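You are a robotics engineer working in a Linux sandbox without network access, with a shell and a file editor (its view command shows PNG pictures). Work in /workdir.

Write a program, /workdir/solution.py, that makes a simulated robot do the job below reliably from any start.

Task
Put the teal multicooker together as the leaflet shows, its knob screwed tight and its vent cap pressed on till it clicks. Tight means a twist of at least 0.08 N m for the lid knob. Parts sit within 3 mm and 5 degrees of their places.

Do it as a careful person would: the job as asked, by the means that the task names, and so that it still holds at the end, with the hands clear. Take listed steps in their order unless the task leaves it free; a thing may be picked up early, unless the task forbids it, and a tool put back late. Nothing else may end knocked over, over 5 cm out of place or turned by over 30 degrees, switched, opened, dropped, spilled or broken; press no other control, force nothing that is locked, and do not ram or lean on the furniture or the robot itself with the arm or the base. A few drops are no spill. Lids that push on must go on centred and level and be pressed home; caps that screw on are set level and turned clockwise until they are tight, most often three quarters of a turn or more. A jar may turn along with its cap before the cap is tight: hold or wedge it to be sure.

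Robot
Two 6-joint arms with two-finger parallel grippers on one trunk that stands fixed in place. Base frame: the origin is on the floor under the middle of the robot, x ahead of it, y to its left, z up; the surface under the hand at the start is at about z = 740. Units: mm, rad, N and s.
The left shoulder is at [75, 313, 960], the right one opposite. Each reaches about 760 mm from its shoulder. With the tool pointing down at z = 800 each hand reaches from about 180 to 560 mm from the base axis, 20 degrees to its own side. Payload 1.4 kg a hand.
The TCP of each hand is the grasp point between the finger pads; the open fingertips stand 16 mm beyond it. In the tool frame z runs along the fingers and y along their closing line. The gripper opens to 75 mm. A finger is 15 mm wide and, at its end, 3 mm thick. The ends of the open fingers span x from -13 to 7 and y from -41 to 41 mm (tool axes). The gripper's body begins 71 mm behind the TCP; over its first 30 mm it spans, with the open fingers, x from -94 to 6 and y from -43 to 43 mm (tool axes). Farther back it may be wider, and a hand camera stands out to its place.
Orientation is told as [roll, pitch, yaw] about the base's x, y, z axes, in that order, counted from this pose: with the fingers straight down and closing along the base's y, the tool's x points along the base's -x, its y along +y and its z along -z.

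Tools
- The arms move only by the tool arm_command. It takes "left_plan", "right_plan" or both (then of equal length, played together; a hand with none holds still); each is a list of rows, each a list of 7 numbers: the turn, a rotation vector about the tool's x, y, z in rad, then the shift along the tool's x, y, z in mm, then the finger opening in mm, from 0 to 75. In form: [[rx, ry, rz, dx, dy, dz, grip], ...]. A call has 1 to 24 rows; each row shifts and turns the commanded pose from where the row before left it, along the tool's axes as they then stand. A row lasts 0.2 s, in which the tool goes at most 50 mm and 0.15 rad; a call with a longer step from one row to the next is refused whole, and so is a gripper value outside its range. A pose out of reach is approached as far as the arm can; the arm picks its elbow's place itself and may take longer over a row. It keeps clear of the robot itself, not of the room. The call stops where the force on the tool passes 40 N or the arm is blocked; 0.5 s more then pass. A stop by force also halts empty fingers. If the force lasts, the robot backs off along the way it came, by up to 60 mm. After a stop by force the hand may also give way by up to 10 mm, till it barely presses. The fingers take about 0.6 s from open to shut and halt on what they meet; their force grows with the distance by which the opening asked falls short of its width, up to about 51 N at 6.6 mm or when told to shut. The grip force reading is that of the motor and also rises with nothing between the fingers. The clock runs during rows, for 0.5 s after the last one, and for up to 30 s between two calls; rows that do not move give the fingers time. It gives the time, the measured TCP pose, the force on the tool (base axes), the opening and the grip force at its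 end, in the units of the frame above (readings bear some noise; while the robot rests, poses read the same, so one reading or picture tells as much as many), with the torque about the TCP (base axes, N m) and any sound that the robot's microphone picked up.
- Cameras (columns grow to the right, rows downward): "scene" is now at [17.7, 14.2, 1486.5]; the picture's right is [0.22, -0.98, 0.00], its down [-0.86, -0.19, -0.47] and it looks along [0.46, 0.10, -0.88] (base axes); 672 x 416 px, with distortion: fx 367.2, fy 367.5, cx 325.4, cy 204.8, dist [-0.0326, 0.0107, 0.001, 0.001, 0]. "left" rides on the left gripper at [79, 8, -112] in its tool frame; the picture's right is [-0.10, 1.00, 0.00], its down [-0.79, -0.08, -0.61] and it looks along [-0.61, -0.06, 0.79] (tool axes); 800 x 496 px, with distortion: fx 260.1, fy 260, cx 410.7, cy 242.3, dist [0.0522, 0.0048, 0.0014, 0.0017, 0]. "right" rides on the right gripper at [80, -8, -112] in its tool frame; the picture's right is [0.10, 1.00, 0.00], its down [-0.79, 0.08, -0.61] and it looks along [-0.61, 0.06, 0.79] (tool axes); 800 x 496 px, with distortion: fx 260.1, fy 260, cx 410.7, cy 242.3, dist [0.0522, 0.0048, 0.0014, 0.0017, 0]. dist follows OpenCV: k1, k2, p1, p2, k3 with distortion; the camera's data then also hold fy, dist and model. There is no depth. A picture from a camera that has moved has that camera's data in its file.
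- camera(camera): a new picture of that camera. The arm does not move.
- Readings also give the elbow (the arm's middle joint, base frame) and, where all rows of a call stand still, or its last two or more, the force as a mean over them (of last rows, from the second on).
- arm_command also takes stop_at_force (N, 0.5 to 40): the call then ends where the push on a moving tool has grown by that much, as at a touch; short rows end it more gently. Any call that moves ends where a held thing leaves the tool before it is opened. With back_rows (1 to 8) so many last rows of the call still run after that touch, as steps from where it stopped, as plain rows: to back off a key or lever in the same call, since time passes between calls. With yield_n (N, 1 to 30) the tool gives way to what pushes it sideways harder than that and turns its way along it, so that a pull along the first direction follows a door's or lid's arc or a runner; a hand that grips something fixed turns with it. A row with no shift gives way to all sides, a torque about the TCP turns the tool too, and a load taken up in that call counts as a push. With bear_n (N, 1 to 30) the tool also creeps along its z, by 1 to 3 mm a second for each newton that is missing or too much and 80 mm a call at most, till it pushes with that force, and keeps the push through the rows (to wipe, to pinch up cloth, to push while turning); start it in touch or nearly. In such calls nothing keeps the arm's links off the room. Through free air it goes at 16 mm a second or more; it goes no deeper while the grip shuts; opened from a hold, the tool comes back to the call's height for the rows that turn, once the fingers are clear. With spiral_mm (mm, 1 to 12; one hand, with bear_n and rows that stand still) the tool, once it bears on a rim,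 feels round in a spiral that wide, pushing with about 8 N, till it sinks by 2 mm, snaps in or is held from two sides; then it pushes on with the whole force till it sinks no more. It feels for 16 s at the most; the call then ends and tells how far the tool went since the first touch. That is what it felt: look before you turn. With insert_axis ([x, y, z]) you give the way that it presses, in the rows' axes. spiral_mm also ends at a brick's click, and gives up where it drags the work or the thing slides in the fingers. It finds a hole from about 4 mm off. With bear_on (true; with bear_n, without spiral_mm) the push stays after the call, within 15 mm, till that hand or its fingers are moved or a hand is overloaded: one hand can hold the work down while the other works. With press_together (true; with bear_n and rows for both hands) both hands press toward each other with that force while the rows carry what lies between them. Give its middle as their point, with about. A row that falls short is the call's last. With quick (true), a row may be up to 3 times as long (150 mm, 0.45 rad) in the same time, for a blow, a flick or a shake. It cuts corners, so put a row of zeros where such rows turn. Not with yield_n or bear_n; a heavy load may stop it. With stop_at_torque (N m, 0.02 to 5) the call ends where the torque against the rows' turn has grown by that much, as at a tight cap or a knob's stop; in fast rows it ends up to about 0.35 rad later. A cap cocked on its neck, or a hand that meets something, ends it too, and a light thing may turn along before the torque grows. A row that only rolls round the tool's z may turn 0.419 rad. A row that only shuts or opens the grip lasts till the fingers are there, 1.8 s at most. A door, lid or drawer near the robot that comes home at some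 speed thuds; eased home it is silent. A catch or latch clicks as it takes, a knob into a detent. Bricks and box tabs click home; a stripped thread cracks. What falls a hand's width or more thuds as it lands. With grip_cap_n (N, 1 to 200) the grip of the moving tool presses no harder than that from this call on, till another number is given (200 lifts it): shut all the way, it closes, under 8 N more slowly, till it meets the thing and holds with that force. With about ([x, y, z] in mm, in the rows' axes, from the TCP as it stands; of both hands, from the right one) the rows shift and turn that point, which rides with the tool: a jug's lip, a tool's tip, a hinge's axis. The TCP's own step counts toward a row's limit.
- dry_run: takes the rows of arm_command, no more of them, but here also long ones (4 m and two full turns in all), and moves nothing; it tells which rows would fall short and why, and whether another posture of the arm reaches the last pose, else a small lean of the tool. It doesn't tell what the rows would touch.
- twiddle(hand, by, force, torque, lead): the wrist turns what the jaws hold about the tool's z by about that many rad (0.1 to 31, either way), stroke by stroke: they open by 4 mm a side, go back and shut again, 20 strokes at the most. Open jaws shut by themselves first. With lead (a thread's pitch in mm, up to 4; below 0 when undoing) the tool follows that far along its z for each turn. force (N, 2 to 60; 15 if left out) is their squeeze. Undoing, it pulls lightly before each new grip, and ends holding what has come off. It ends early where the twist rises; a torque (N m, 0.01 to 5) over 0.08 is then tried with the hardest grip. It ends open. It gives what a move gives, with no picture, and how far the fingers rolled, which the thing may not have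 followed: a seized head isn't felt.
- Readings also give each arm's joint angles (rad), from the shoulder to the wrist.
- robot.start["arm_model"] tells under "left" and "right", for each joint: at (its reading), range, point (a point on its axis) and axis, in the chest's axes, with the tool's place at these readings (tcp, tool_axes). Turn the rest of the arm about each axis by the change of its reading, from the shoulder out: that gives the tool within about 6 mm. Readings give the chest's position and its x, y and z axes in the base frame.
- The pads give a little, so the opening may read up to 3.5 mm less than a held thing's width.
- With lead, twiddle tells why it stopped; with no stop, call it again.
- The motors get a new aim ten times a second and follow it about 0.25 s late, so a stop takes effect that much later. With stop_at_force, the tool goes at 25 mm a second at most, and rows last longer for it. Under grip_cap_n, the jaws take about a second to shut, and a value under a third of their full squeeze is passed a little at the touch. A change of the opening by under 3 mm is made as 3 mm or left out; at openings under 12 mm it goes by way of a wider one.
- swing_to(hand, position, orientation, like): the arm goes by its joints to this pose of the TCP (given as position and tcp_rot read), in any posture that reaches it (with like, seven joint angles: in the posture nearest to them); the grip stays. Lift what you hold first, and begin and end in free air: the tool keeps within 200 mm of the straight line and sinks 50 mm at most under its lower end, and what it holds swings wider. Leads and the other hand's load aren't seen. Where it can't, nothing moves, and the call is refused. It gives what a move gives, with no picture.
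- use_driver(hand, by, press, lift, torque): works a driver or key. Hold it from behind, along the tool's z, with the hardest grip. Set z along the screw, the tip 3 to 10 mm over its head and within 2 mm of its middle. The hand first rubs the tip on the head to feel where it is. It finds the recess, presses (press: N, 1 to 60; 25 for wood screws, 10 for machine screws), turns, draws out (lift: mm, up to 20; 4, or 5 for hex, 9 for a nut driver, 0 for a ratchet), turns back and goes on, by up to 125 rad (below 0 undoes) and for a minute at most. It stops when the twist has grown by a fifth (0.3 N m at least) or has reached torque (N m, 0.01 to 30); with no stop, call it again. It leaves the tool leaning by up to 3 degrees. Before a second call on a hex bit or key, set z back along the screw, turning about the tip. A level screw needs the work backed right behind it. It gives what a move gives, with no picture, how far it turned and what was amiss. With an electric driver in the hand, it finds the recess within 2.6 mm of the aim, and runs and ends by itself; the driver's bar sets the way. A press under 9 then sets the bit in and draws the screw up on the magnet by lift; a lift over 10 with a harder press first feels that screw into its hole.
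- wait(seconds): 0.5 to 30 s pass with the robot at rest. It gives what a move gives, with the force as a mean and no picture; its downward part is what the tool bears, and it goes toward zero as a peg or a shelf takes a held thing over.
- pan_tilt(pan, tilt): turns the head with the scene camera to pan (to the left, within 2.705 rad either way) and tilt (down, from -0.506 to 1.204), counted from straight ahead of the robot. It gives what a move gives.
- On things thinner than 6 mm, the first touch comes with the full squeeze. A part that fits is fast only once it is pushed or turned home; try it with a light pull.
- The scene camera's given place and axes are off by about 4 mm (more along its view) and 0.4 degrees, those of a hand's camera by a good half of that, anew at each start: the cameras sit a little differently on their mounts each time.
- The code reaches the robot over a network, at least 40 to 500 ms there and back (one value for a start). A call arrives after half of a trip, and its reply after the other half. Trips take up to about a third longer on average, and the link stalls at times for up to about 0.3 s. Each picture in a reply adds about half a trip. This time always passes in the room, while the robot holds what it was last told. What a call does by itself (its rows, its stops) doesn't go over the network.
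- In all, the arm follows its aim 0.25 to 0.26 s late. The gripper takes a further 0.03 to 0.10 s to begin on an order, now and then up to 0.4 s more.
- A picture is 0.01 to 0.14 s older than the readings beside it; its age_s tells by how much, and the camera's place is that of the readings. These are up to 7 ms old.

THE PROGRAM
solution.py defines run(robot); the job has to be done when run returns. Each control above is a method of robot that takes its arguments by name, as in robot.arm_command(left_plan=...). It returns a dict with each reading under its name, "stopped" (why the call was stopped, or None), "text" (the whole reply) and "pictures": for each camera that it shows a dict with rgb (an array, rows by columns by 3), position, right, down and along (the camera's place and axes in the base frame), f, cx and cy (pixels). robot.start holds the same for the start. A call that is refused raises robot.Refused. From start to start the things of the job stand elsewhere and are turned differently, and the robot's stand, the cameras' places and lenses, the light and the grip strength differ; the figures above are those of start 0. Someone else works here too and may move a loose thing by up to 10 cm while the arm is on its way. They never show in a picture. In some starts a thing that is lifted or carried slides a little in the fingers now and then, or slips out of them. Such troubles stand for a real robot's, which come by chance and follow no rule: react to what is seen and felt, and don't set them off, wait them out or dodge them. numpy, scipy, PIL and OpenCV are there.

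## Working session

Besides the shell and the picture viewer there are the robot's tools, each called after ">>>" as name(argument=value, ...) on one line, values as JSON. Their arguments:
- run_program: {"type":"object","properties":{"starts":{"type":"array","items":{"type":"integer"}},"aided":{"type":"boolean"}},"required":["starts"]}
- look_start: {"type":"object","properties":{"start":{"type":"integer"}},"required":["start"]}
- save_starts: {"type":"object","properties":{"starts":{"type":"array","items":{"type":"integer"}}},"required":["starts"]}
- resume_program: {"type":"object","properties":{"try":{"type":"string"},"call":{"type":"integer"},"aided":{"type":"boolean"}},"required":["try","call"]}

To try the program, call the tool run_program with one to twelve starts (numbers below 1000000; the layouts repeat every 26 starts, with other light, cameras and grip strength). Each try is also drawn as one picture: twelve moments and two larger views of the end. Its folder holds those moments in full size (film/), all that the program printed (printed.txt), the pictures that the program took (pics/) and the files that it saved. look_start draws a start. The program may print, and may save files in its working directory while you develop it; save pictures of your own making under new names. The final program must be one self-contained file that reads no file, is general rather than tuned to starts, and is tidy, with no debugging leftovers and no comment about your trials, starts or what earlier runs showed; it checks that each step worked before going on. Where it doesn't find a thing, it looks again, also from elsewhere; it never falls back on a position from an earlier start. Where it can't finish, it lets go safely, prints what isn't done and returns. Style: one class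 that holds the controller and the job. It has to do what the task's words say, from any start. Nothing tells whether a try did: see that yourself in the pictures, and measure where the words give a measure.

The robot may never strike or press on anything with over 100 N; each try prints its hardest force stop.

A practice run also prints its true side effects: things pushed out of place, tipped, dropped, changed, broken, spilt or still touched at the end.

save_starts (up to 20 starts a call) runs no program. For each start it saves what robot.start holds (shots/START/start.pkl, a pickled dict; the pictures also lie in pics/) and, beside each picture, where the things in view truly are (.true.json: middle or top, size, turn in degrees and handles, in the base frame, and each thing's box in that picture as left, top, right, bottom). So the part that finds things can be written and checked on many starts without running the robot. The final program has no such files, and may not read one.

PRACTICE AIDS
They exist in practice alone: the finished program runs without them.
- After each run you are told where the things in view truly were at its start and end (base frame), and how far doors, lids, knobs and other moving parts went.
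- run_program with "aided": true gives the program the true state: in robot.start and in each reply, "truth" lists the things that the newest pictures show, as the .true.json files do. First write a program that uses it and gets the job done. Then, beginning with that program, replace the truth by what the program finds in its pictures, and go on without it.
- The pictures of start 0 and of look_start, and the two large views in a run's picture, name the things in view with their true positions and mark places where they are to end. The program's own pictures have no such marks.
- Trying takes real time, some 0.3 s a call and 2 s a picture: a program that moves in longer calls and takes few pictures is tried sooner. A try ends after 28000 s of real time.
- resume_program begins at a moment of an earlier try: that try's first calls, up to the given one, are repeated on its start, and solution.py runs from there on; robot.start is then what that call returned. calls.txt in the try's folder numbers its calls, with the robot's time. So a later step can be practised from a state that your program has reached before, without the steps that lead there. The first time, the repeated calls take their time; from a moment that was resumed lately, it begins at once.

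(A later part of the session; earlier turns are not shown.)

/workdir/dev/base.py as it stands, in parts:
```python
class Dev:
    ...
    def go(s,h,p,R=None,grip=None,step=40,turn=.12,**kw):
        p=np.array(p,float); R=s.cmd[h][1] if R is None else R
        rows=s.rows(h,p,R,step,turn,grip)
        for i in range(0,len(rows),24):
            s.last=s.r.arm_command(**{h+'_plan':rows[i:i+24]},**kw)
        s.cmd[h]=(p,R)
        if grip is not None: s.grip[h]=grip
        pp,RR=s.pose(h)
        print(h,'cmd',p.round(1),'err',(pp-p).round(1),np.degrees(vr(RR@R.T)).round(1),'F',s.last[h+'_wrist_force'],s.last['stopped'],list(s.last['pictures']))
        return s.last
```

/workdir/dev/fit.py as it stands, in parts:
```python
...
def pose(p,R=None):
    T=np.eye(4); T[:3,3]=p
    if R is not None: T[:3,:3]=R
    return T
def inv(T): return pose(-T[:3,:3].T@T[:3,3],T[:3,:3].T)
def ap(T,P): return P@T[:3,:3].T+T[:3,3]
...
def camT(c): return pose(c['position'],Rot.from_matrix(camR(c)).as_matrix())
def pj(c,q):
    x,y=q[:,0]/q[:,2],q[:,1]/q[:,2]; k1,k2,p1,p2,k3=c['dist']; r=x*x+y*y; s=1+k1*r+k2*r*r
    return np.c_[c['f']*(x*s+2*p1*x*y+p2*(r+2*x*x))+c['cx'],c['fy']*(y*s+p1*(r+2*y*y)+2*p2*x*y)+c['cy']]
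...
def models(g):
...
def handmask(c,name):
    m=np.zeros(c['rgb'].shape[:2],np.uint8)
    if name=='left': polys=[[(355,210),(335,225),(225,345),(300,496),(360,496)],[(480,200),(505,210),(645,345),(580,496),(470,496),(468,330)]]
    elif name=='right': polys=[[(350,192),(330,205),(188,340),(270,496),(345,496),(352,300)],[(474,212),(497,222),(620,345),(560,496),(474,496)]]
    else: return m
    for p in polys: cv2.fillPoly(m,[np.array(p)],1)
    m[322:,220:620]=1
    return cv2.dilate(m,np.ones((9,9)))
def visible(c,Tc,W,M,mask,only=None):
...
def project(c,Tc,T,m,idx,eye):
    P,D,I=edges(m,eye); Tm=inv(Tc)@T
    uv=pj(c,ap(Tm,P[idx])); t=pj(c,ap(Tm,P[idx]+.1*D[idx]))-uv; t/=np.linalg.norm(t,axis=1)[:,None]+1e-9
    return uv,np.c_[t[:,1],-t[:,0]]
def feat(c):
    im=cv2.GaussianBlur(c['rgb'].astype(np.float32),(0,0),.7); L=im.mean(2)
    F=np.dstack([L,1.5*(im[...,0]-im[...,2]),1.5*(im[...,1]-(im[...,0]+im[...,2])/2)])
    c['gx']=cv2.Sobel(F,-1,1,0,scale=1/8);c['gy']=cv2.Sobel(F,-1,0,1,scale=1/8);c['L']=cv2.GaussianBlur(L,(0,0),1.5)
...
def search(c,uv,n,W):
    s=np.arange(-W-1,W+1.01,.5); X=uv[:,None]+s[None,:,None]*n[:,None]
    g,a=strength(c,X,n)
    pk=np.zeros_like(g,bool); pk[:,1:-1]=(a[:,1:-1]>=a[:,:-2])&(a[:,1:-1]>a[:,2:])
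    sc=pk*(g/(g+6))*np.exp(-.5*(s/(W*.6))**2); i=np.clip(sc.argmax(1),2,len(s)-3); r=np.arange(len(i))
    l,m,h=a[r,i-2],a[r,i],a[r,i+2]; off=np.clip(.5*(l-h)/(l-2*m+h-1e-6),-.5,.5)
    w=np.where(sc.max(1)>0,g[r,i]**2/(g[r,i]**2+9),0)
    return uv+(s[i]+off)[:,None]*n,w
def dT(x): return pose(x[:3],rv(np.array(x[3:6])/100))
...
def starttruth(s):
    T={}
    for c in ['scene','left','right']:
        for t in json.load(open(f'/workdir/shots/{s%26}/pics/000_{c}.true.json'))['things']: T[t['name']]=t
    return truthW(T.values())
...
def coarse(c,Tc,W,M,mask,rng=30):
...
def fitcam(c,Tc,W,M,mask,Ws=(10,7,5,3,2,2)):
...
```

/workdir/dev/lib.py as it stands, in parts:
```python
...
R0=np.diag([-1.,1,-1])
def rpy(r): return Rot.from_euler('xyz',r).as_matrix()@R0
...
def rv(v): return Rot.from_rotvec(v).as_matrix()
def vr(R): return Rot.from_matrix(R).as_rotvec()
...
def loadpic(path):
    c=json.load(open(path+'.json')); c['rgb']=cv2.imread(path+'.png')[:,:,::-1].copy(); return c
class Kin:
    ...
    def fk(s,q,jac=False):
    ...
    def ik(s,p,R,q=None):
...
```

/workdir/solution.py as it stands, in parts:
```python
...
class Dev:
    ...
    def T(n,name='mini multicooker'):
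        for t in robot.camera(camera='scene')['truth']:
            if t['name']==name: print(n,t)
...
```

View /workdir/v.png

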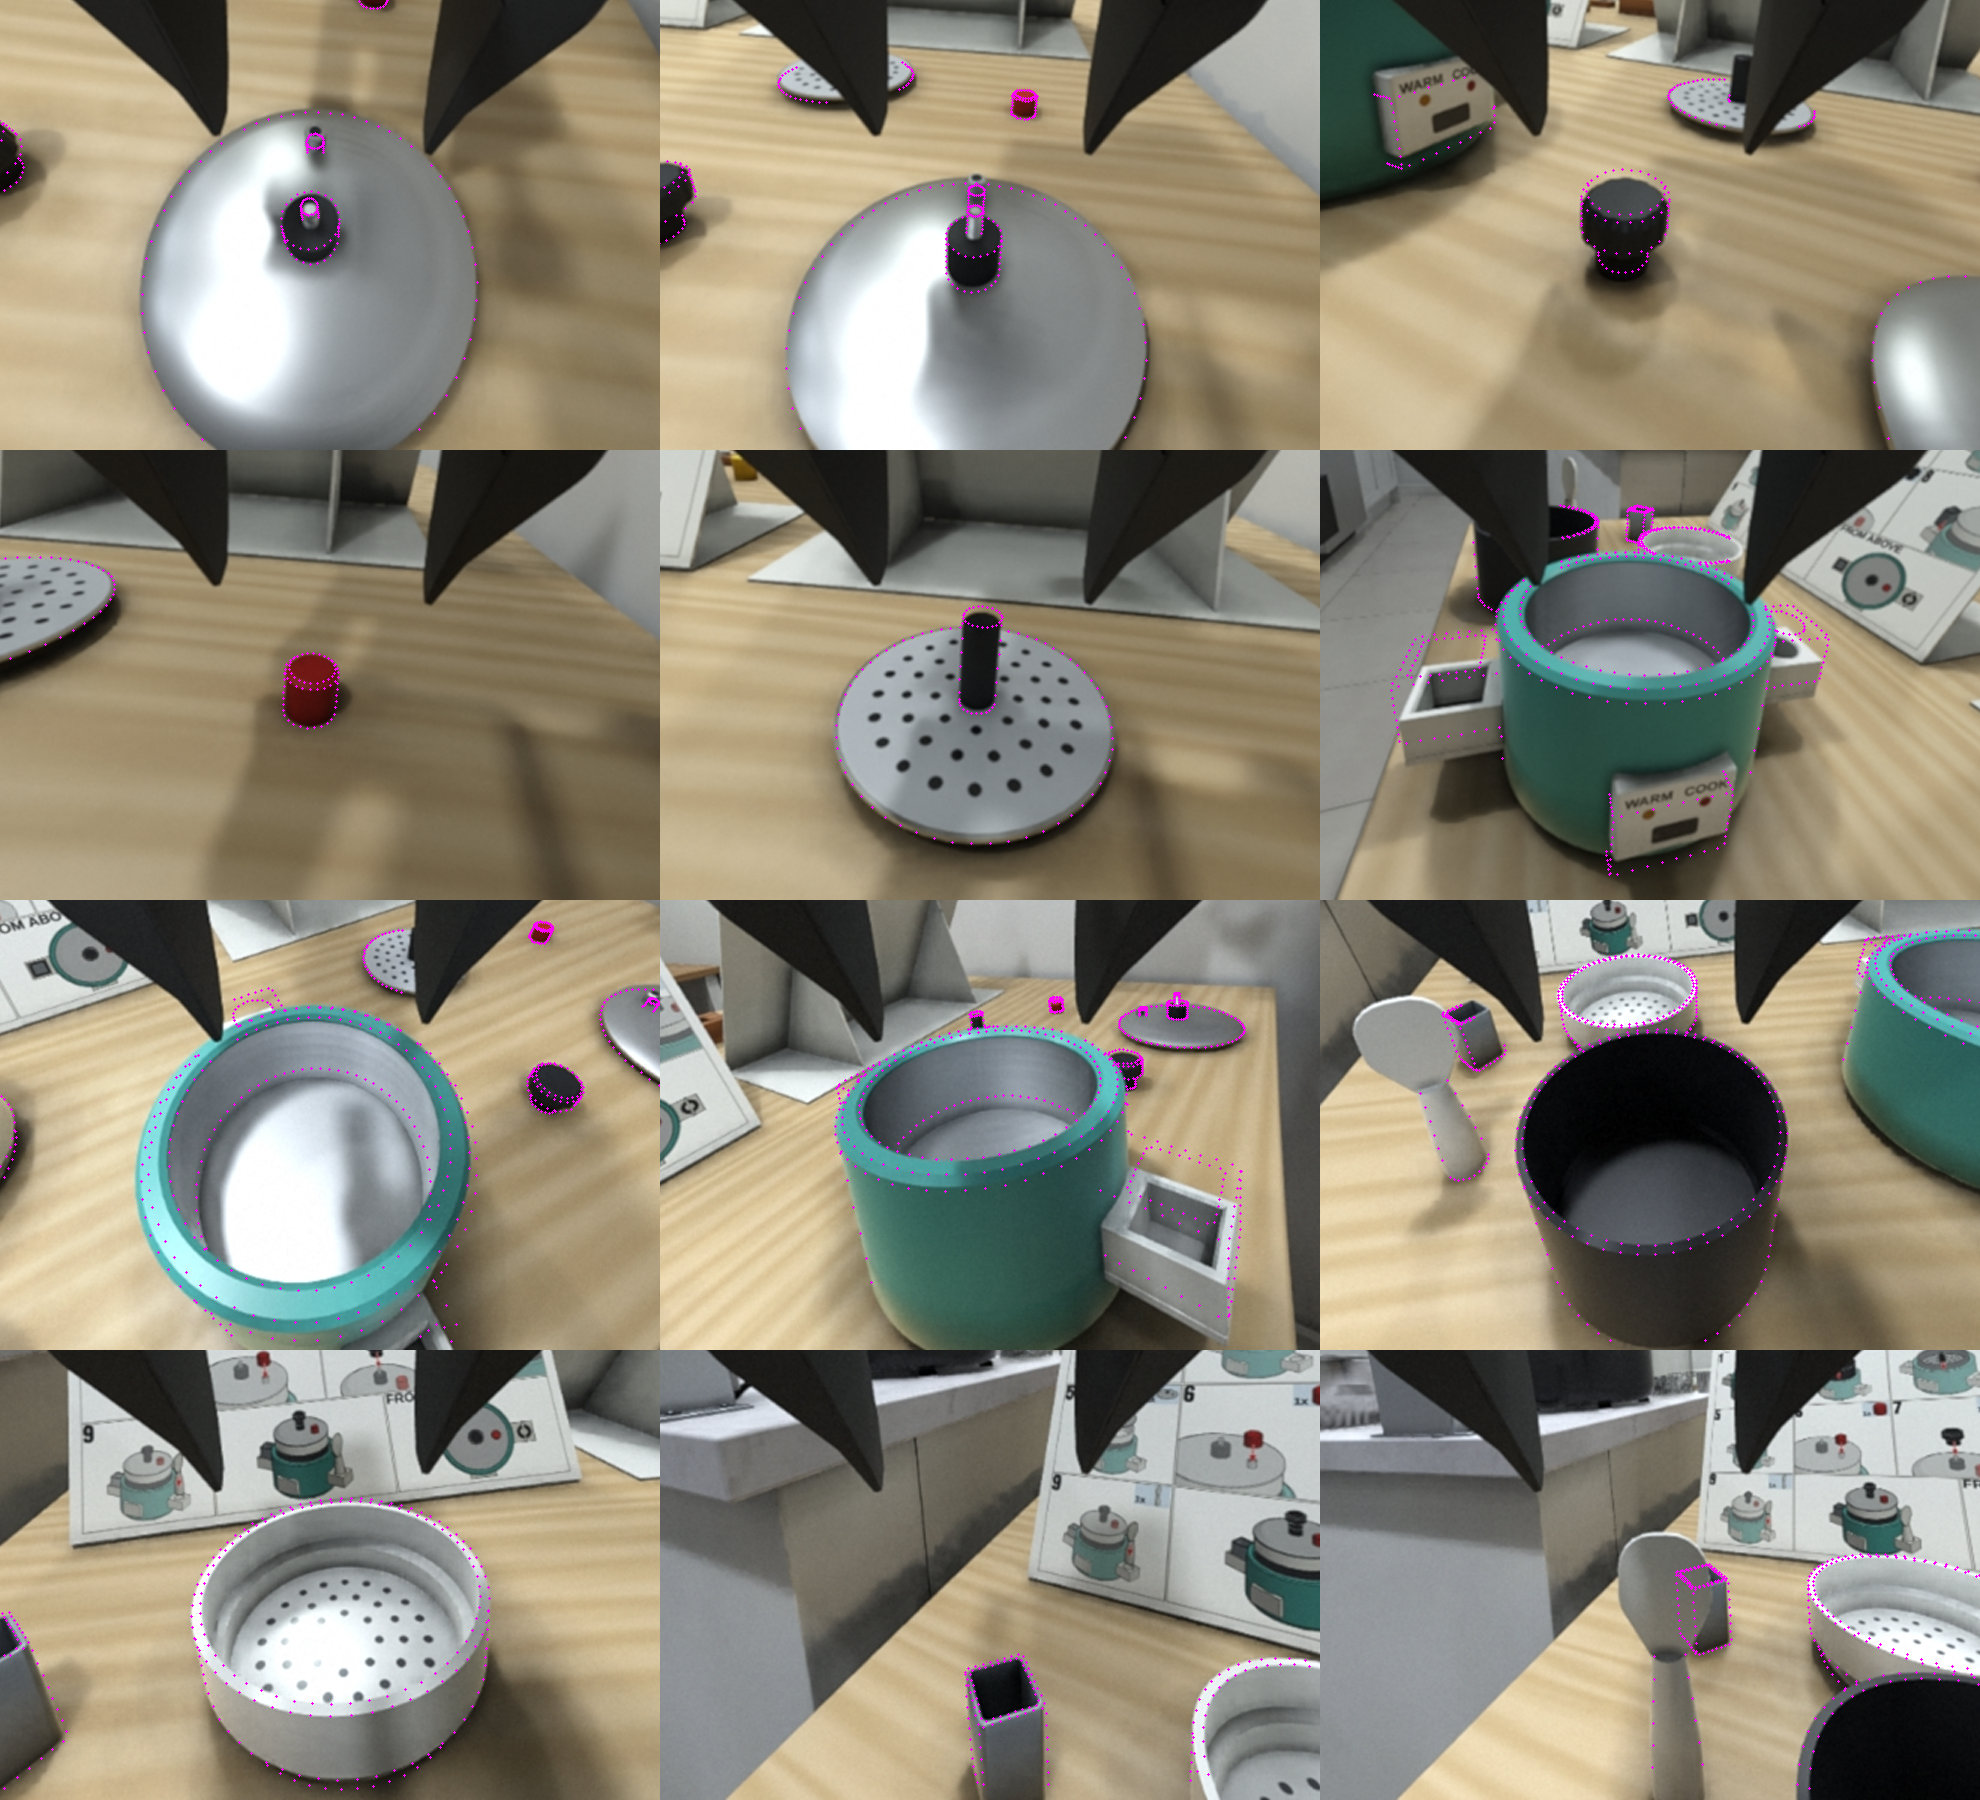

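```bash
cd /workdir; cat > dev/p4.py <<'E'
def run(robot):
    d=Dev(robot)
    tr={t['name']:t for t in robot.start['truth']}
    ck=np.array(tr['mini multicooker']['centre'])
    rng=np.random.default_rng(int(ck[0]))
    log=[]
    kin={h:Kin(robot.start['arm_model'][h],np.array(robot.start['chest position'])) for h in ('left','right')}
    park={'left':np.array([230,400,1000.]),'right':np.array([230,-280,1000.])}
    for h in park: d.go(h,park[h],R0)
    for h in ('left','right'):
        k=kin[h]; n=0
        names=[n for n in tr if n in ('mini multicooker','inner pot','steamer basket','drip cup','rice paddle','steel lid','steam rack','lid knob','vent cap')]
        base=k.pt[0]
        for it in range(3000):
            nm=rng.choice(names+['mini multicooker']*2); t=np.array(tr[nm]['centre'])
            if nm!='mini multicooker' and (t[1]>ck[1])!=(h=='left'): continue
            az=np.arctan2(*(t-base)[1::-1])
            R=rv([0,0,az+rng.uniform(-1.1,1.1)])@rv([0,-rng.uniform(0,.7),0])@rv([rng.uniform(-.1,.1),0,0])@R0
            p=t-R@(np.array([79,0,-112.])+np.array([-.35,rng.uniform(-.3,.3),.94])*rng.uniform(170,330))
            cam=p+R@[79,0,-112]
            low=930 if h=='left' or max(p[1],cam[1])>ck[1]-160 else 830
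            if p[2]<low or cam[2]<low+30 or min(p[1],cam[1])<ck[1]-340 or max(p[1],cam[1])>ck[1]+400 or p[0]>640: continue
            if h=='left' and min(p[1],cam[1])<-80 or h=='right' and max(p[1],cam[1])>200: continue
            q,e,m=k.ik(p,R)
            if e>.5 or m.min()<.1 or q[2]<.5: continue
            up=np.array([*p[:2],max(p[2],930)])
            q2,e,m=k.ik(up,R)
            if e>.5 or m.min()<.1 or q2[2]<.5: continue
            p0,Ra=d.cmd[h]; w=vr(Ra.T@R); ok=True
            for f in (.25,.5,.75):
                q2,e,m=k.ik(p0+f*(up-p0),Ra@rv(w*f))
                if e>.5 or m.min()<.05 or q2[2]<.4: ok=False
            if not ok: continue
            d.go(h,up,R)
            if up[2]>p[2]: d.go(h,p,R)
            r=robot.camera(camera=h)
            pic={a:(b.tolist() if hasattr(b,'tolist') else b) for a,b in r['pictures'][h].items() if a!='rgb'}
            l=d.last
            log.append(dict(h=h,qc=q.tolist(),q=l[h+'_joint angles'],p=l[h+'_position'],r=l[h+'_tcp_rot'],F=l[h+'_wrist_force'],M=l[h+'_torque'],pc=p.tolist(),Rc=R.tolist(),pic=pic))
            if up[2]>p[2]: d.go(h,up,R)
            n+=1
            if n>=22: break
        d.go(h,park[h],R0)
    json.dump(log,open('log.json','w'))
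    robot.camera(camera='scene')
E
sed -i "s/^        print(h,'cmd'/        if getattr(s,'v',0): print(h,'cmd'/" dev/base.py
cat dev/lib.py dev/base.py dev/p4.py > solution.py
```

```text
(no output)
```

>>> run_program(starts=[0,2,7,14], aided=true)

```text
start 0: the program ran to its end; ended at 143 s after 117 calls; force stops 0; side effects: none; picture: runs/007_start0/film.png
truly, at the start (base frame, mm): mini multicooker middle [416.0, 121.0, 792.0], turned -3.0 degrees; inner pot middle [370.0, 354.0, 782.0], turned -100.0 degrees; steam rack middle [579.0, -87.0, 765.0], turned -85.0 degrees; steamer basket middle [560.0, 358.0, 763.0], turned -98.0 degrees; steel lid middle [369.0, -225.0, 763.0], turned 4.0 degrees; drip cup middle [535.0, 501.0, 766.0], turned -135.0 degrees; rice paddle middle [420.0, 481.0, 807.0], turned -163.0 degrees; vent cap middle [545.0, -249.0, 749.0], turned 138.0 degrees; lid knob middle [391.0, -70.0, 755.0], turned 120.0 degrees; rice cooker plug middle [574.0, 770.0, 963.0], turned 90.0 degrees
truly, at the end (base frame, mm): mini multicooker middle [416.0, 121.0, 792.0], turned -3.0 degrees; inner pot middle [370.0, 354.0, 782.0], turned -100.0 degrees; steam rack middle [579.0, -87.0, 765.0], turned -85.0 degrees; steamer basket middle [560.0, 358.0, 763.0], turned -98.0 degrees; steel lid middle [369.0, -225.0, 763.0], turned 4.0 degrees; drip cup middle [535.0, 501.0, 766.0], turned -135.0 degrees; rice paddle middle [420.0, 481.0, 807.0], turned -163.0 degrees; vent cap middle [545.0, -249.0, 749.0], turned 138.0 degrees; lid knob middle [391.0, -70.0, 755.0], turned 120.0 degrees

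start 2: the program ran to its end; ended at 169 s after 123 calls; force stops 0; side effects: none; picture: runs/007_start2/film.png
truly, at the start (base frame, mm): mini multicooker middle [387.0, 113.0, 792.0], turned 103.0 degrees; inner pot middle [364.0, 380.0, 782.0], turned -87.0 degrees; steam rack middle [581.0, 27.0, 765.0], turned -179.0 degrees; steamer basket middle [573.0, 352.0, 763.0], turned -89.0 degrees; steel lid middle [354.0, -171.0, 763.0], turned -17.0 degrees; drip cup middle [504.0, 500.0, 766.0], turned -60.0 degrees; rice paddle middle [363.0, 546.0, 807.0], turned 37.0 degrees; vent cap middle [508.0, -81.0, 749.0], turned 34.0 degrees; lid knob middle [550.0, -196.0, 755.0], turned -1.0 degrees
truly, at the end (base frame, mm): mini multicooker middle [387.0, 113.0, 792.0], turned 103.0 degrees; inner pot middle [364.0, 380.0, 782.0], turned -87.0 degrees; steam rack middle [581.0, 27.0, 765.0], turned -179.0 degrees; steamer basket middle [573.0, 352.0, 763.0], turned -89.0 degrees; steel lid middle [354.0, -171.0, 763.0], turned -17.0 degrees; drip cup middle [504.0, 500.0, 766.0], turned -60.0 degrees; rice paddle middle [363.0, 546.0, 807.0], turned 37.0 degrees; vent cap middle [508.0, -81.0, 749.0], turned 34.0 degrees; lid knob middle [550.0, -196.0, 755.0], turned -1.0 degrees

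start 7: the program ran to its end; ended at 148 s after 117 calls; force stops 0; side effects: none; picture: runs/007_start7/film.png
truly, at the start (base frame, mm): mini multicooker middle [464.0, 65.0, 792.0], turned 5.0 degrees; inner pot middle [362.0, 343.0, 782.0], turned 99.0 degrees; steam rack middle [541.0, -244.0, 765.0], turned -86.0 degrees; steamer basket middle [538.0, 285.0, 763.0], turned -96.0 degrees; steel lid middle [351.0, -169.0, 763.0], turned 27.0 degrees; drip cup middle [579.0, 417.0, 766.0], turned 154.0 degrees; rice paddle middle [494.0, 432.0, 807.0], turned -149.0 degrees; vent cap middle [379.0, -333.0, 749.0], turned -29.0 degrees; lid knob middle [482.0, -101.0, 755.0], turned -20.0 degrees; rice cooker cord middle [604.0, 688.0, 922.0]
truly, at the end (base frame, mm): mini multicooker middle [464.0, 65.0, 792.0], turned 5.0 degrees; inner pot middle [362.0, 343.0, 782.0], turned 99.0 degrees; steam rack middle [541.0, -244.0, 765.0], turned -86.0 degrees; steamer basket middle [538.0, 285.0, 763.0], turned -96.0 degrees; steel lid middle [351.0, -169.0, 763.0], turned 27.0 degrees; drip cup middle [579.0, 417.0, 766.0], turned 154.0 degrees; rice paddle middle [494.0, 432.0, 807.0], turned -149.0 degrees; vent cap middle [379.0, -333.0, 749.0], turned -29.0 degrees; lid knob middle [482.0, -101.0, 755.0], turned -20.0 degrees

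start 14: the program ran to its end; ended at 140 s after 131 calls; force stops 0; side effects: none; picture: runs/007_start14/film.png
truly, at the start (base frame, mm): mini multicooker middle [418.0, 103.0, 792.0], turned -90.0 degrees; inner pot middle [345.0, 392.0, 782.0], turned 46.0 degrees; steam rack middle [554.0, -111.0, 765.0], turned 73.0 degrees; steamer basket middle [529.0, 336.0, 763.0], turned -97.0 degrees; steel lid middle [309.0, -158.0, 763.0], turned -8.0 degrees; drip cup middle [558.0, 505.0, 766.0], turned -98.0 degrees; rice paddle middle [492.0, 490.0, 807.0], turned 53.0 degrees; vent cap middle [286.0, -274.0, 749.0], turned 46.0 degrees; lid knob middle [424.0, -92.0, 755.0], turned 114.0 degrees; rice cooker plug middle [524.0, 770.0, 963.0], turned 90.0 degrees
truly, at the end (base frame, mm): mini multicooker middle [418.0, 103.0, 792.0], turned -90.0 degrees; inner pot middle [345.0, 392.0, 782.0], turned 46.0 degrees; steam rack middle [554.0, -111.0, 765.0], turned 73.0 degrees; steamer basket middle [529.0, 336.0, 763.0], turned -97.0 degrees; steel lid middle [309.0, -158.0, 763.0], turned -8.0 degrees; drip cup middle [558.0, 505.0, 766.0], turned -98.0 degrees; rice paddle middle [492.0, 490.0, 807.0], turned 53.0 degrees; vent cap middle [286.0, -274.0, 749.0], turned 46.0 degrees; lid knob middle [424.0, -92.0, 755.0], turned 114.0 degrees
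```

```bash
cd /workdir; ls runs; ls runs/007_start0
```

```text
003_start1
004_start0
005_start0
006_start0
007_start0
007_start14
007_start2
007_start7
calls.txt
film
film.png
log.json
pics
printed.txt
solution.py
```

```bash
cd /workdir/dev; cat > t3.py <<'E'
from fit import *
import glob,os,sys
np.set_printoptions(precision=1,suppress=True,linewidth=200)
g=dict(G); g.update(sq_z1=63,sq_z0=33,ro_z1=63,ro_z0=33,ck_fl=44,li_pz=28,pn_z0=22,pn_z1=58,ra_z=10,ra_z0=6,ck_ch=102)
if os.path.exists('g.json'): g.update(json.load(open('g.json')))
g.update(eval(sys.argv[2]) if len(sys.argv)>2 else {})
data=[]
old=pickle.load(open('cams2.pkl','rb')) if os.path.exists('cams2.pkl') else {}
for d in ['005_start0','007_start0','007_start2','007_start7','007_start14']:
    s=int(d.split('start')[1]); W=starttruth(s)
    for f in sorted(glob.glob(f'../runs/{d}/pics/*.png'))[3:]:
        h=f[:-4].split('_')[-1]
        if h=='scene': continue
        c=loadpic(f[:-4]);feat(c);mask=handmask(c,h)
        for k in('gx','gy'): c[k]=c[k][:345]
        T=old[f][0] if f in old and old[f][1]>.45 else None
        if T is None: T,q,C=fitcam(c,coarse(c,camT(c),W,models(g),mask),W,models(g),mask)
        del c['L']
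        data.append([f,c,mask,W,T,0,None])
keys=[k for k in g if k not in ('ck_H','po_H','ba_H','po_fl','ba_zi','ba_r1','ba_fl','ra_z0')]
for Wd in eval(sys.argv[1]):
    M=models(g); Ms=[]
    for k in keys: g2=dict(g); g2[k]+=.01; Ms.append(models(g2))
    Hs=np.eye(len(keys))*.5; bs=np.zeros(len(keys))
    for D in data:
        f,c,mask,W,T,_,_=D
        T,q,C=fitcam(c,T,W,M,mask,(3,2)); D[4:]=T,q,C
        if q<.35: continue
        V=visible(c,T,W,M,mask); J=[];r=[];w=[]
        for n in V:
            uv,nn=project(c,T,W[n],M[n],*V[n]); e,ww=search(c,uv,nn,Wd)
            dist=np.linalg.norm(W[n][:3,3]-T[:3,3])
            if dist>380: ww=ww*.3
            j=np.zeros((len(uv),6+len(keys)))
            for i in range(6): j[:,i]=((project(c,T@dT(np.eye(6)[i]*.01),W[n],M[n],*V[n])[0]-uv)*nn).sum(1)/.01
            for i in range(len(keys)):
                if Ms[i][n]!=M[n]: j[:,6+i]=((project(c,T,W[n],Ms[i][n],*V[n])[0]-uv)*nn).sum(1)/.01
            J.append(j);r.append(((e-uv)*nn).sum(1));w.append(ww)
        J=np.vstack(J);r=np.concatenate(r);w=np.concatenate(w)/(1+(r/(Wd/2.5))**2)
        H=J.T@(J*w[:,None]);b=J.T@(w*r); A=np.linalg.inv(H[:6,:6]+np.eye(6)*.01)
        Hs+=H[6:,6:]-H[6:,:6]@A@H[:6,6:]; bs+=b[6:]-H[6:,:6]@A@b[:6]
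    dx=np.linalg.solve(Hs,bs)*1.3
    for k,v in zip(keys,dx): g[k]=float(g[k]+v)
    print(Wd,np.mean([D[5] for D in data]),np.abs(dx).max())
print({k:round(v,1) for k,v in g.items()})
json.dump(g,open('g.json','w')); pickle.dump({D[0]:D[4:] for D in data},open('cams2.pkl','wb'))
print(np.sort([D[5] for D in data])[:20]*100)
E
time python3 t3.py "[6,6,5,4,4,3,3,2,2,2]"
```

```text
6 0.5477747951878146 3.656870712597262
6 0.6640940830426403 1.958589261775366
5 0.6837251001780966 1.8378644101444763
4 0.6898831784818368 1.6181318001997482
4 0.6956010860973174 1.278044110907818
3 0.7011543034696677 1.4543119108118376
3 0.7057648350232264 1.2490888739341026
2 0.7097778050753603 1.0238737160109328
2 0.7131674495551688 0.7295845333858748
2 0.7141830594207041 0.5143514475976473
{'ck_R': 79.8, 'ck_ch': 102.0, 'ck_r2': 77.1, 'ck_ri': 66.8, 'ck_fl': 38.4, 'ck_H': 105, 'sq_x0': -124.8, 'sq_w': 20.8, 'sq_z0': 30.8, 'sq_z1': 59.8, 'sq_hx': -104.3, 'sq_h': 15.7, 'ro_x1': 124.9, 'ro_w': 20.9, 'ro_z0': 30.5, 'ro_z1': 59.4, 'ro_hx': 104.1, 'ro_r': 13.7, 'pn_w': 27.5, 'pn_y': -84.6, 'pn_z0': 22.5, 'pn_z1': 61.7, 'po_R': 65.4, 'po_ri': 62.1, 'po_H': 85, 'po_fl': 3, 'po_rb': 64.4, 'po_zb': 1.1, 'ra_R': 57.1, 'ra_z': 11.7, 'ra_z0': 6, 'ra_pr': 7.6, 'ra_H': 49.0, 'ba_R': 67.1, 'ba_ri': 62.5, 'ba_H': 46, 'ba_z': 17.9, 'ba_r0': 54.6, 'ba_r1': 57, 'ba_zi': 19, 'ba_fl': 3, 'li_R': 69.1, 'li_z': 9.8, 'li_zc': 18.3, 'li_br': 10.9, 'li_bz': 33.9, 'li_sr': 2.4, 'li_H': 46.0, 'li_px': 41.6, 'li_pr': 3.5, 'li_pz': 29.7, 'li_pz0': 13.0, 'ca_R': 9.9, 'ca_H': 17.3, 'ca_ch': 15.6, 'kn_R': 16.7, 'kn_z': 16.0, 'kn_r': 11.0, 'kn_H': 29.8, 'kn_ch': 26.2, 'kn_r2': 14.1, 'cu_w': 13.2, 'cu_wi': 12.9, 'cu_H': 52.5, 'pa_r0': 12.8, 'pa_r1': 7.9, 'pa_z': 78.1, 'pa_z0': 22.4}
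[26.6 32.8 37.4 39.  39.3 43.4 45.8 48.6 49.9 52.4 52.8 53.3 57.5 57.6 58.9 59.2 59.6 60.1 61.2 62. ]
real	3m26.994s
user	5m55.999s
sys	0m3.663s
```

```bash
cd /workdir/dev; cat > t4.py <<'E'
from fit import *
import glob,os,sys
g=json.load(open('g.json')); M=models(g); cams=pickle.load(open('cams2.pkl','rb'))
def views(name,k,ctr,half,px=480,dots=True,skip=0):
    L=[]
    for f,(T,q,C) in cams.items():
        if q<.6: continue
        W=starttruth(int(f.split('start')[1].split('/')[0])); c=json.load(open(f[:-4]+'.json'))
        p=ap(inv(T)@W[name],np.array([ctr],float)); 
        if p[0,2]<30: continue
        u=pj(c,p)[0]; r=half*260/p[0,2]
        if u[0]-r<0 or u[0]+r>800 or u[1]-r<0 or u[1]+r*.5>215 or abs(u[0]-400)>200: continue
        L.append((np.linalg.norm(p),f,u,r,W,T))
    L.sort(key=lambda x:x[0]); out=[]
    for _,f,u,r,W,T in L[skip:skip+k]:
        c=loadpic(f[:-4]); s=px/2/r
        A=np.array([[-s,0,px/2+s*u[0]],[0,-s,px/2+s*u[1]]])
        im=cv2.warpAffine(c['rgb'][:,:,::-1],A,(px,px),flags=cv2.INTER_CUBIC); im=(255*(im/255.)**.75).astype(np.uint8)
        if dots:
          for n,(idx,eye) in visible(c,T,W,M,handmask(c,f[:-4].split('_')[-1]),[name]).items():
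            for x in project(c,T,W[n],M[n],idx,eye)[0]: cv2.circle(im,tuple((A@[*x,1]).round().astype(int)),1,(255,0,255),-1)
        out.append(im)
    while len(out)<k: out.append(np.zeros((px,px,3),np.uint8))
    return np.hstack(out)
if __name__=='__main__':
  rows=[views('steel lid',4,[15,0,25],36),views('lid knob',4,[0,0,15],28),np.hstack([views('drip cup',2,[0,0,26],40),views('steamer basket',2,[0,0,23],80)]),views('rice paddle',4,[0,0,70],75)]
  cv2.imwrite('../v.png',np.vstack(rows))
E
python3 t4.py
```

```text
(no output)
```

View /workdir/v.png

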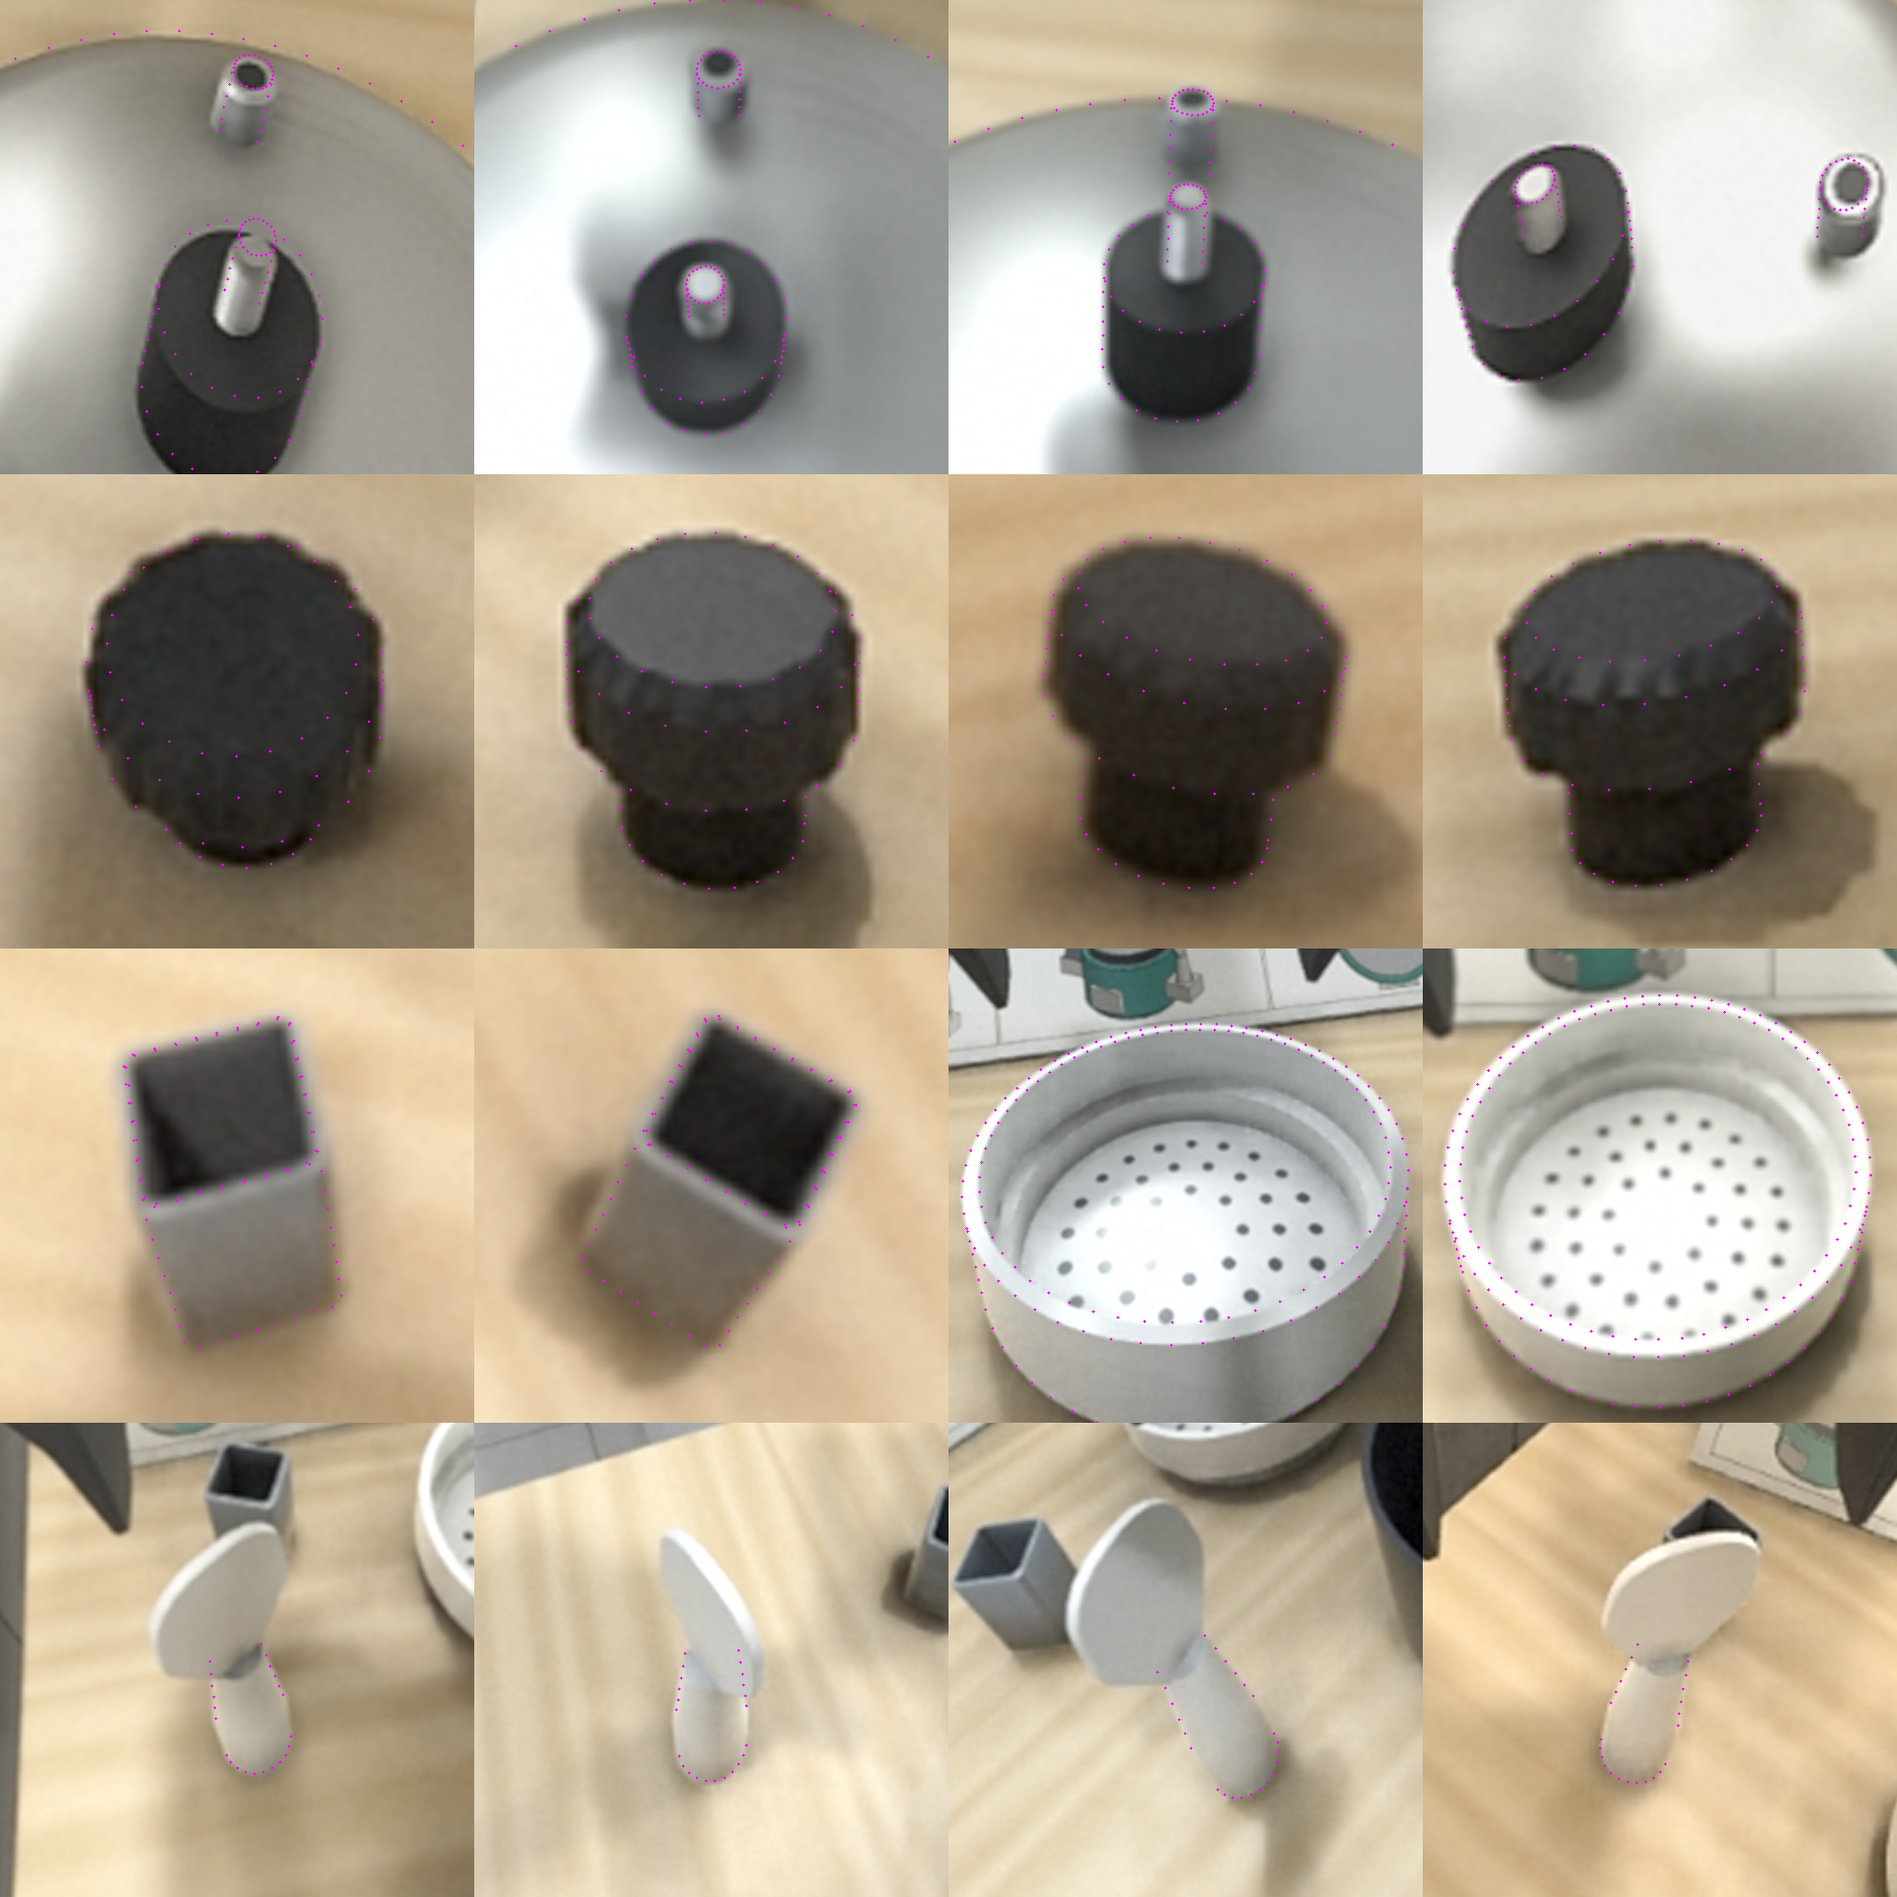

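```bash
cd /workdir/dev; cat > t5.py <<'E'
from fit import *
import glob,os,sys
np.set_printoptions(precision=2,suppress=True,linewidth=200)
cams=pickle.load(open('cams2.pkl','rb'))
def grav(k,q):
    p,R,J,P=k.fk(q,True); A=J[3:].T
    g=np.array([0,0,-1.]); hand=p+R@[-35,0,-110]
    ms=[((P[1]+P[2])/2,1.2,2),((P[2]+P[3])/2,1.0,3),(P[4],.4,4),(hand,.9,6)]
    return np.array([sum(A[j]@np.cross(c-P[j],g*m*9.81)/1000 for c,m,n in ms if j<n) for j in range(6)])
D={}
for s in [0,2,7,14]:
    st=pickle.load(open(f'../shots/{s}/start.pkl','rb')); log=json.load(open(f'../runs/007_start{s}/log.json'))
    fs=sorted(glob.glob(f'../runs/007_start{s}/pics/*.png'))[3:-1]
    for h in('left','right'):
        k=Kin(st['arm_model'][h],np.array(st['chest position'])); rows=[]
        for f,l in zip(fs,log):
            if l['h']!=h: continue
            q=np.array(l['q'])[k.i]; p,R,J,P=k.fk(q,True); T,ql,C=cams[f]; T0=camT(l['pic'])
            Tt=pose(l['p'],rpy(l['r']))
            E=inv(T0)@T; e=np.r_[E[:3,3],100*vr(E[:3,:3])]
            A=J[3:].T; Jc=np.r_[T0[:3,:3].T@np.cross(A,T0[:3,3]-P).T/100,T0[:3,:3].T@A.T]
            rows.append(dict(e=e,J=Jc,C=C,ql=ql,q=q,qc=np.array(l['qc']),tau=grav(k,q),fk=p-l['p'],mount=inv(Tt)@T0,F=np.r_[l['F'],np.array(l['M'])*1000],Jt=J))
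        D[s,h]=rows
def feats(r,mode):
    J=r['J']; L=[J,np.eye(6)]; pr=[3]*6+[2.5]*3+[.4]*3
    if 'g' in mode: L.append(J*r['tau']); pr+=[.3,.3,.3,2,2,2]
    if 's' in mode: L.append(J*np.tanh(r['tau']/.05)); pr+=[1]*6
    if 'b' in mode: L.append(J*np.tanh((r['qc']-r['q'])/.001)); pr+=[1]*6
    if 'q' in mode: L.append(J*(r['q']-[0,.4,1.4,1,1.57,0])); pr+=[1]*6
    if 'c' in mode: L.append(J*np.sin(r['q'])); L.append(J*np.cos(r['q'])); pr+=[1]*12
    if 'd' in mode: L.append(J*np.sin(2*r['q'])); L.append(J*np.cos(2*r['q'])); pr+=[1]*12
    return np.hstack(L),np.array(pr)
if __name__=='__main__':
  r=D[0,'left']; print('fk',np.abs([x['fk'] for x in r]).max(0)); print(r[0]['mount'],r[5]['mount'])
  for mode in ['','g','s','b','q','c','gs','gb','gq','gsb','gsbq','gsbc','gsbcd']:
    allr=[];out=[]
    for key,rows in D.items():
        rows=[r for r in rows if r['ql']>.55]
        X=[feats(r,mode)[0] for r in rows]; pr=feats(rows[0],mode)[1]
        Wt=[np.linalg.inv(r['C']+np.diag([.7,.7,.7,.2,.2,.2])**2) for r in rows]
        Hs=[x.T@w@x for x,w in zip(X,Wt)]; bs=[x.T@w@r['e'] for x,w,r in zip(X,Wt,rows)]
        H=sum(Hs)+np.diag(1/pr**2); b=sum(bs); th=np.linalg.solve(H,b)
        for x,h_,b_,r in zip(X,Hs,bs,rows): allr.append(r['e']-x@np.linalg.solve(H-h_,b-b_))
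        out.append((key,th))
    print(mode,'LOO median abs',np.median(np.abs(allr),0)*1.48,'rms',np.sqrt(np.mean(np.square(allr),0)))
    if mode in sys.argv[1:]:
        for key,th in out: print(key,th)
E
python3 t5.py gsb
```

```text
fk [0.65 0.53 0.68]
[[  -0.1    -0.79   -0.61   78.7 ]
 [   1.     -0.07   -0.06    8.31]
 [   0.     -0.61    0.79 -112.07]
 [   0.      0.      0.      1.  ]] [[  -0.1    -0.79   -0.61   78.74]
 [   1.     -0.07   -0.06    8.25]
 [   0.     -0.61    0.79 -111.79]
 [   0.      0.      0.      1.  ]]
 LOO median abs [1.98 1.44 1.24 0.39 0.44 0.36] rms [3.04 2.5  2.21 0.47 0.39 0.41]
g LOO median abs [1.82 1.25 1.   0.36 0.38 0.37] rms [2.95 2.07 1.98 0.53 0.39 0.44]
s LOO median abs [1.86 1.44 1.24 0.33 0.41 0.36] rms [3.04 2.45 2.18 0.46 0.39 0.42]
b LOO median abs [1.97 1.6  1.25 0.34 0.41 0.44] rms [3.03 2.5  2.18 0.48 0.39 0.45]
q LOO median abs [1.46 1.1  0.99 0.35 0.43 0.43] rms [2.42 1.82 1.51 0.52 0.5  0.53]
c LOO median abs [1.39 1.01 1.   0.34 0.44 0.44] rms [2.32 1.76 1.46 0.53 0.54 0.52]
gs LOO median abs [1.76 1.22 1.06 0.36 0.38 0.37] rms [2.96 2.07 1.97 0.53 0.39 0.45]
gb LOO median abs [1.8  1.35 1.05 0.35 0.39 0.41] rms [2.94 2.06 1.97 0.55 0.4  0.48]
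gq LOO median abs [1.4  1.09 0.99 0.36 0.41 0.43] rms [2.42 1.79 1.52 0.51 0.51 0.52]
gsb LOO median abs [1.78 1.35 1.09 0.37 0.37 0.41] rms [2.96 2.06 1.97 0.55 0.4  0.49]
(0, 'left') [ 0.75 -8.46  9.58 -7.52  0.79 -0.24 -1.34 -2.57 -2.43 -0.64  0.35  0.44  0.    0.54 -0.94  2.39  1.95  0.06  0.   -0.94  1.06 -0.2   0.45  0.27  0.22 -0.06 -0.06 -0.03 -0.19 -0.09]
(0, 'right') [ 0.14  0.2  -1.7   1.44  2.    1.   -2.41  1.49  3.62 -0.27  0.13  0.23  0.    0.05  0.19  0.73 -0.06 -0.05  0.    0.02 -0.19  0.14  0.22 -0.25 -0.04 -0.02  0.07 -0.04 -0.23 -0.09]
(2, 'left') [ 0.42  1.83 -2.31  1.03  0.54 -1.49 -0.09 -1.14 -3.67  0.43 -0.11 -0.14  0.   -0.07  0.29 -0.13 -4.18 -0.13  0.    0.2  -0.26  0.77  0.03 -0.64 -0.29  0.03  0.1  -0.02  0.05 -0.14]
(2, 'right') [ 1.47 -1.25 -0.14 -1.6   3.55  1.92  1.14  0.06 -4.07  0.16 -0.01  0.01  0.    0.09  0.26  0.3  -0.1   0.04  0.   -0.14 -0.02  0.21  0.29  0.18  0.09 -0.21 -0.05  0.13  0.4   0.  ]
(7, 'left') [-0.15 -1.92  1.03 -1.45 -0.47  0.71  1.05 -0.35 -3.41 -0.82 -0.5  -0.45  0.    0.14 -0.11  1.15  1.33  0.17  0.   -0.21  0.11 -0.11  0.11  0.84 -0.13  0.1   0.03 -0.02 -0.05 -0.03]
(7, 'right') [-0.16 -3.94  2.65 -4.34 -2.55  1.32  1.16  1.64 -0.51  0.03 -0.51 -0.41  0.    0.24  0.16  0.21 -0.77  0.11  0.   -0.44  0.29 -0.5   0.21  0.57  0.1  -0.1  -0.09 -0.11 -0.03 -0.05]
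(14, 'left') [-2.49  2.37 -3.29  3.94 -3.09  2.05  2.83 -0.01  1.04 -0.52 -0.2  -0.37  0.   -0.11  0.35  0.03 -0.2   0.05  0.    0.26 -0.37  0.49 -0.52  0.26 -0.14 -0.01 -0.09 -0.05 -0.26 -0.05]
(14, 'right') [ -0.81   3.86  -3.57   4.1   -0.21 -11.73  -0.84   0.54   2.27   0.67   0.48   0.19   0.    -0.05  -0.03   1.33   1.79  -0.17   0.     0.43  -0.4    0.65  -0.48  -0.86  -0.09  -0.    -0.11   0.1
  -0.     0.17]
gsbq LOO median abs [1.46 1.12 0.97 0.39 0.39 0.45] rms [2.44 1.81 1.55 0.53 0.56 0.57]
gsbc LOO median abs [1.52 1.11 0.98 0.38 0.39 0.47] rms [2.37 1.77 1.5  0.54 0.61 0.58]
gsbcd LOO median abs [1.31 0.99 0.94 0.38 0.4  0.43] rms [2.19 1.76 1.49 0.55 0.62 0.56]
```

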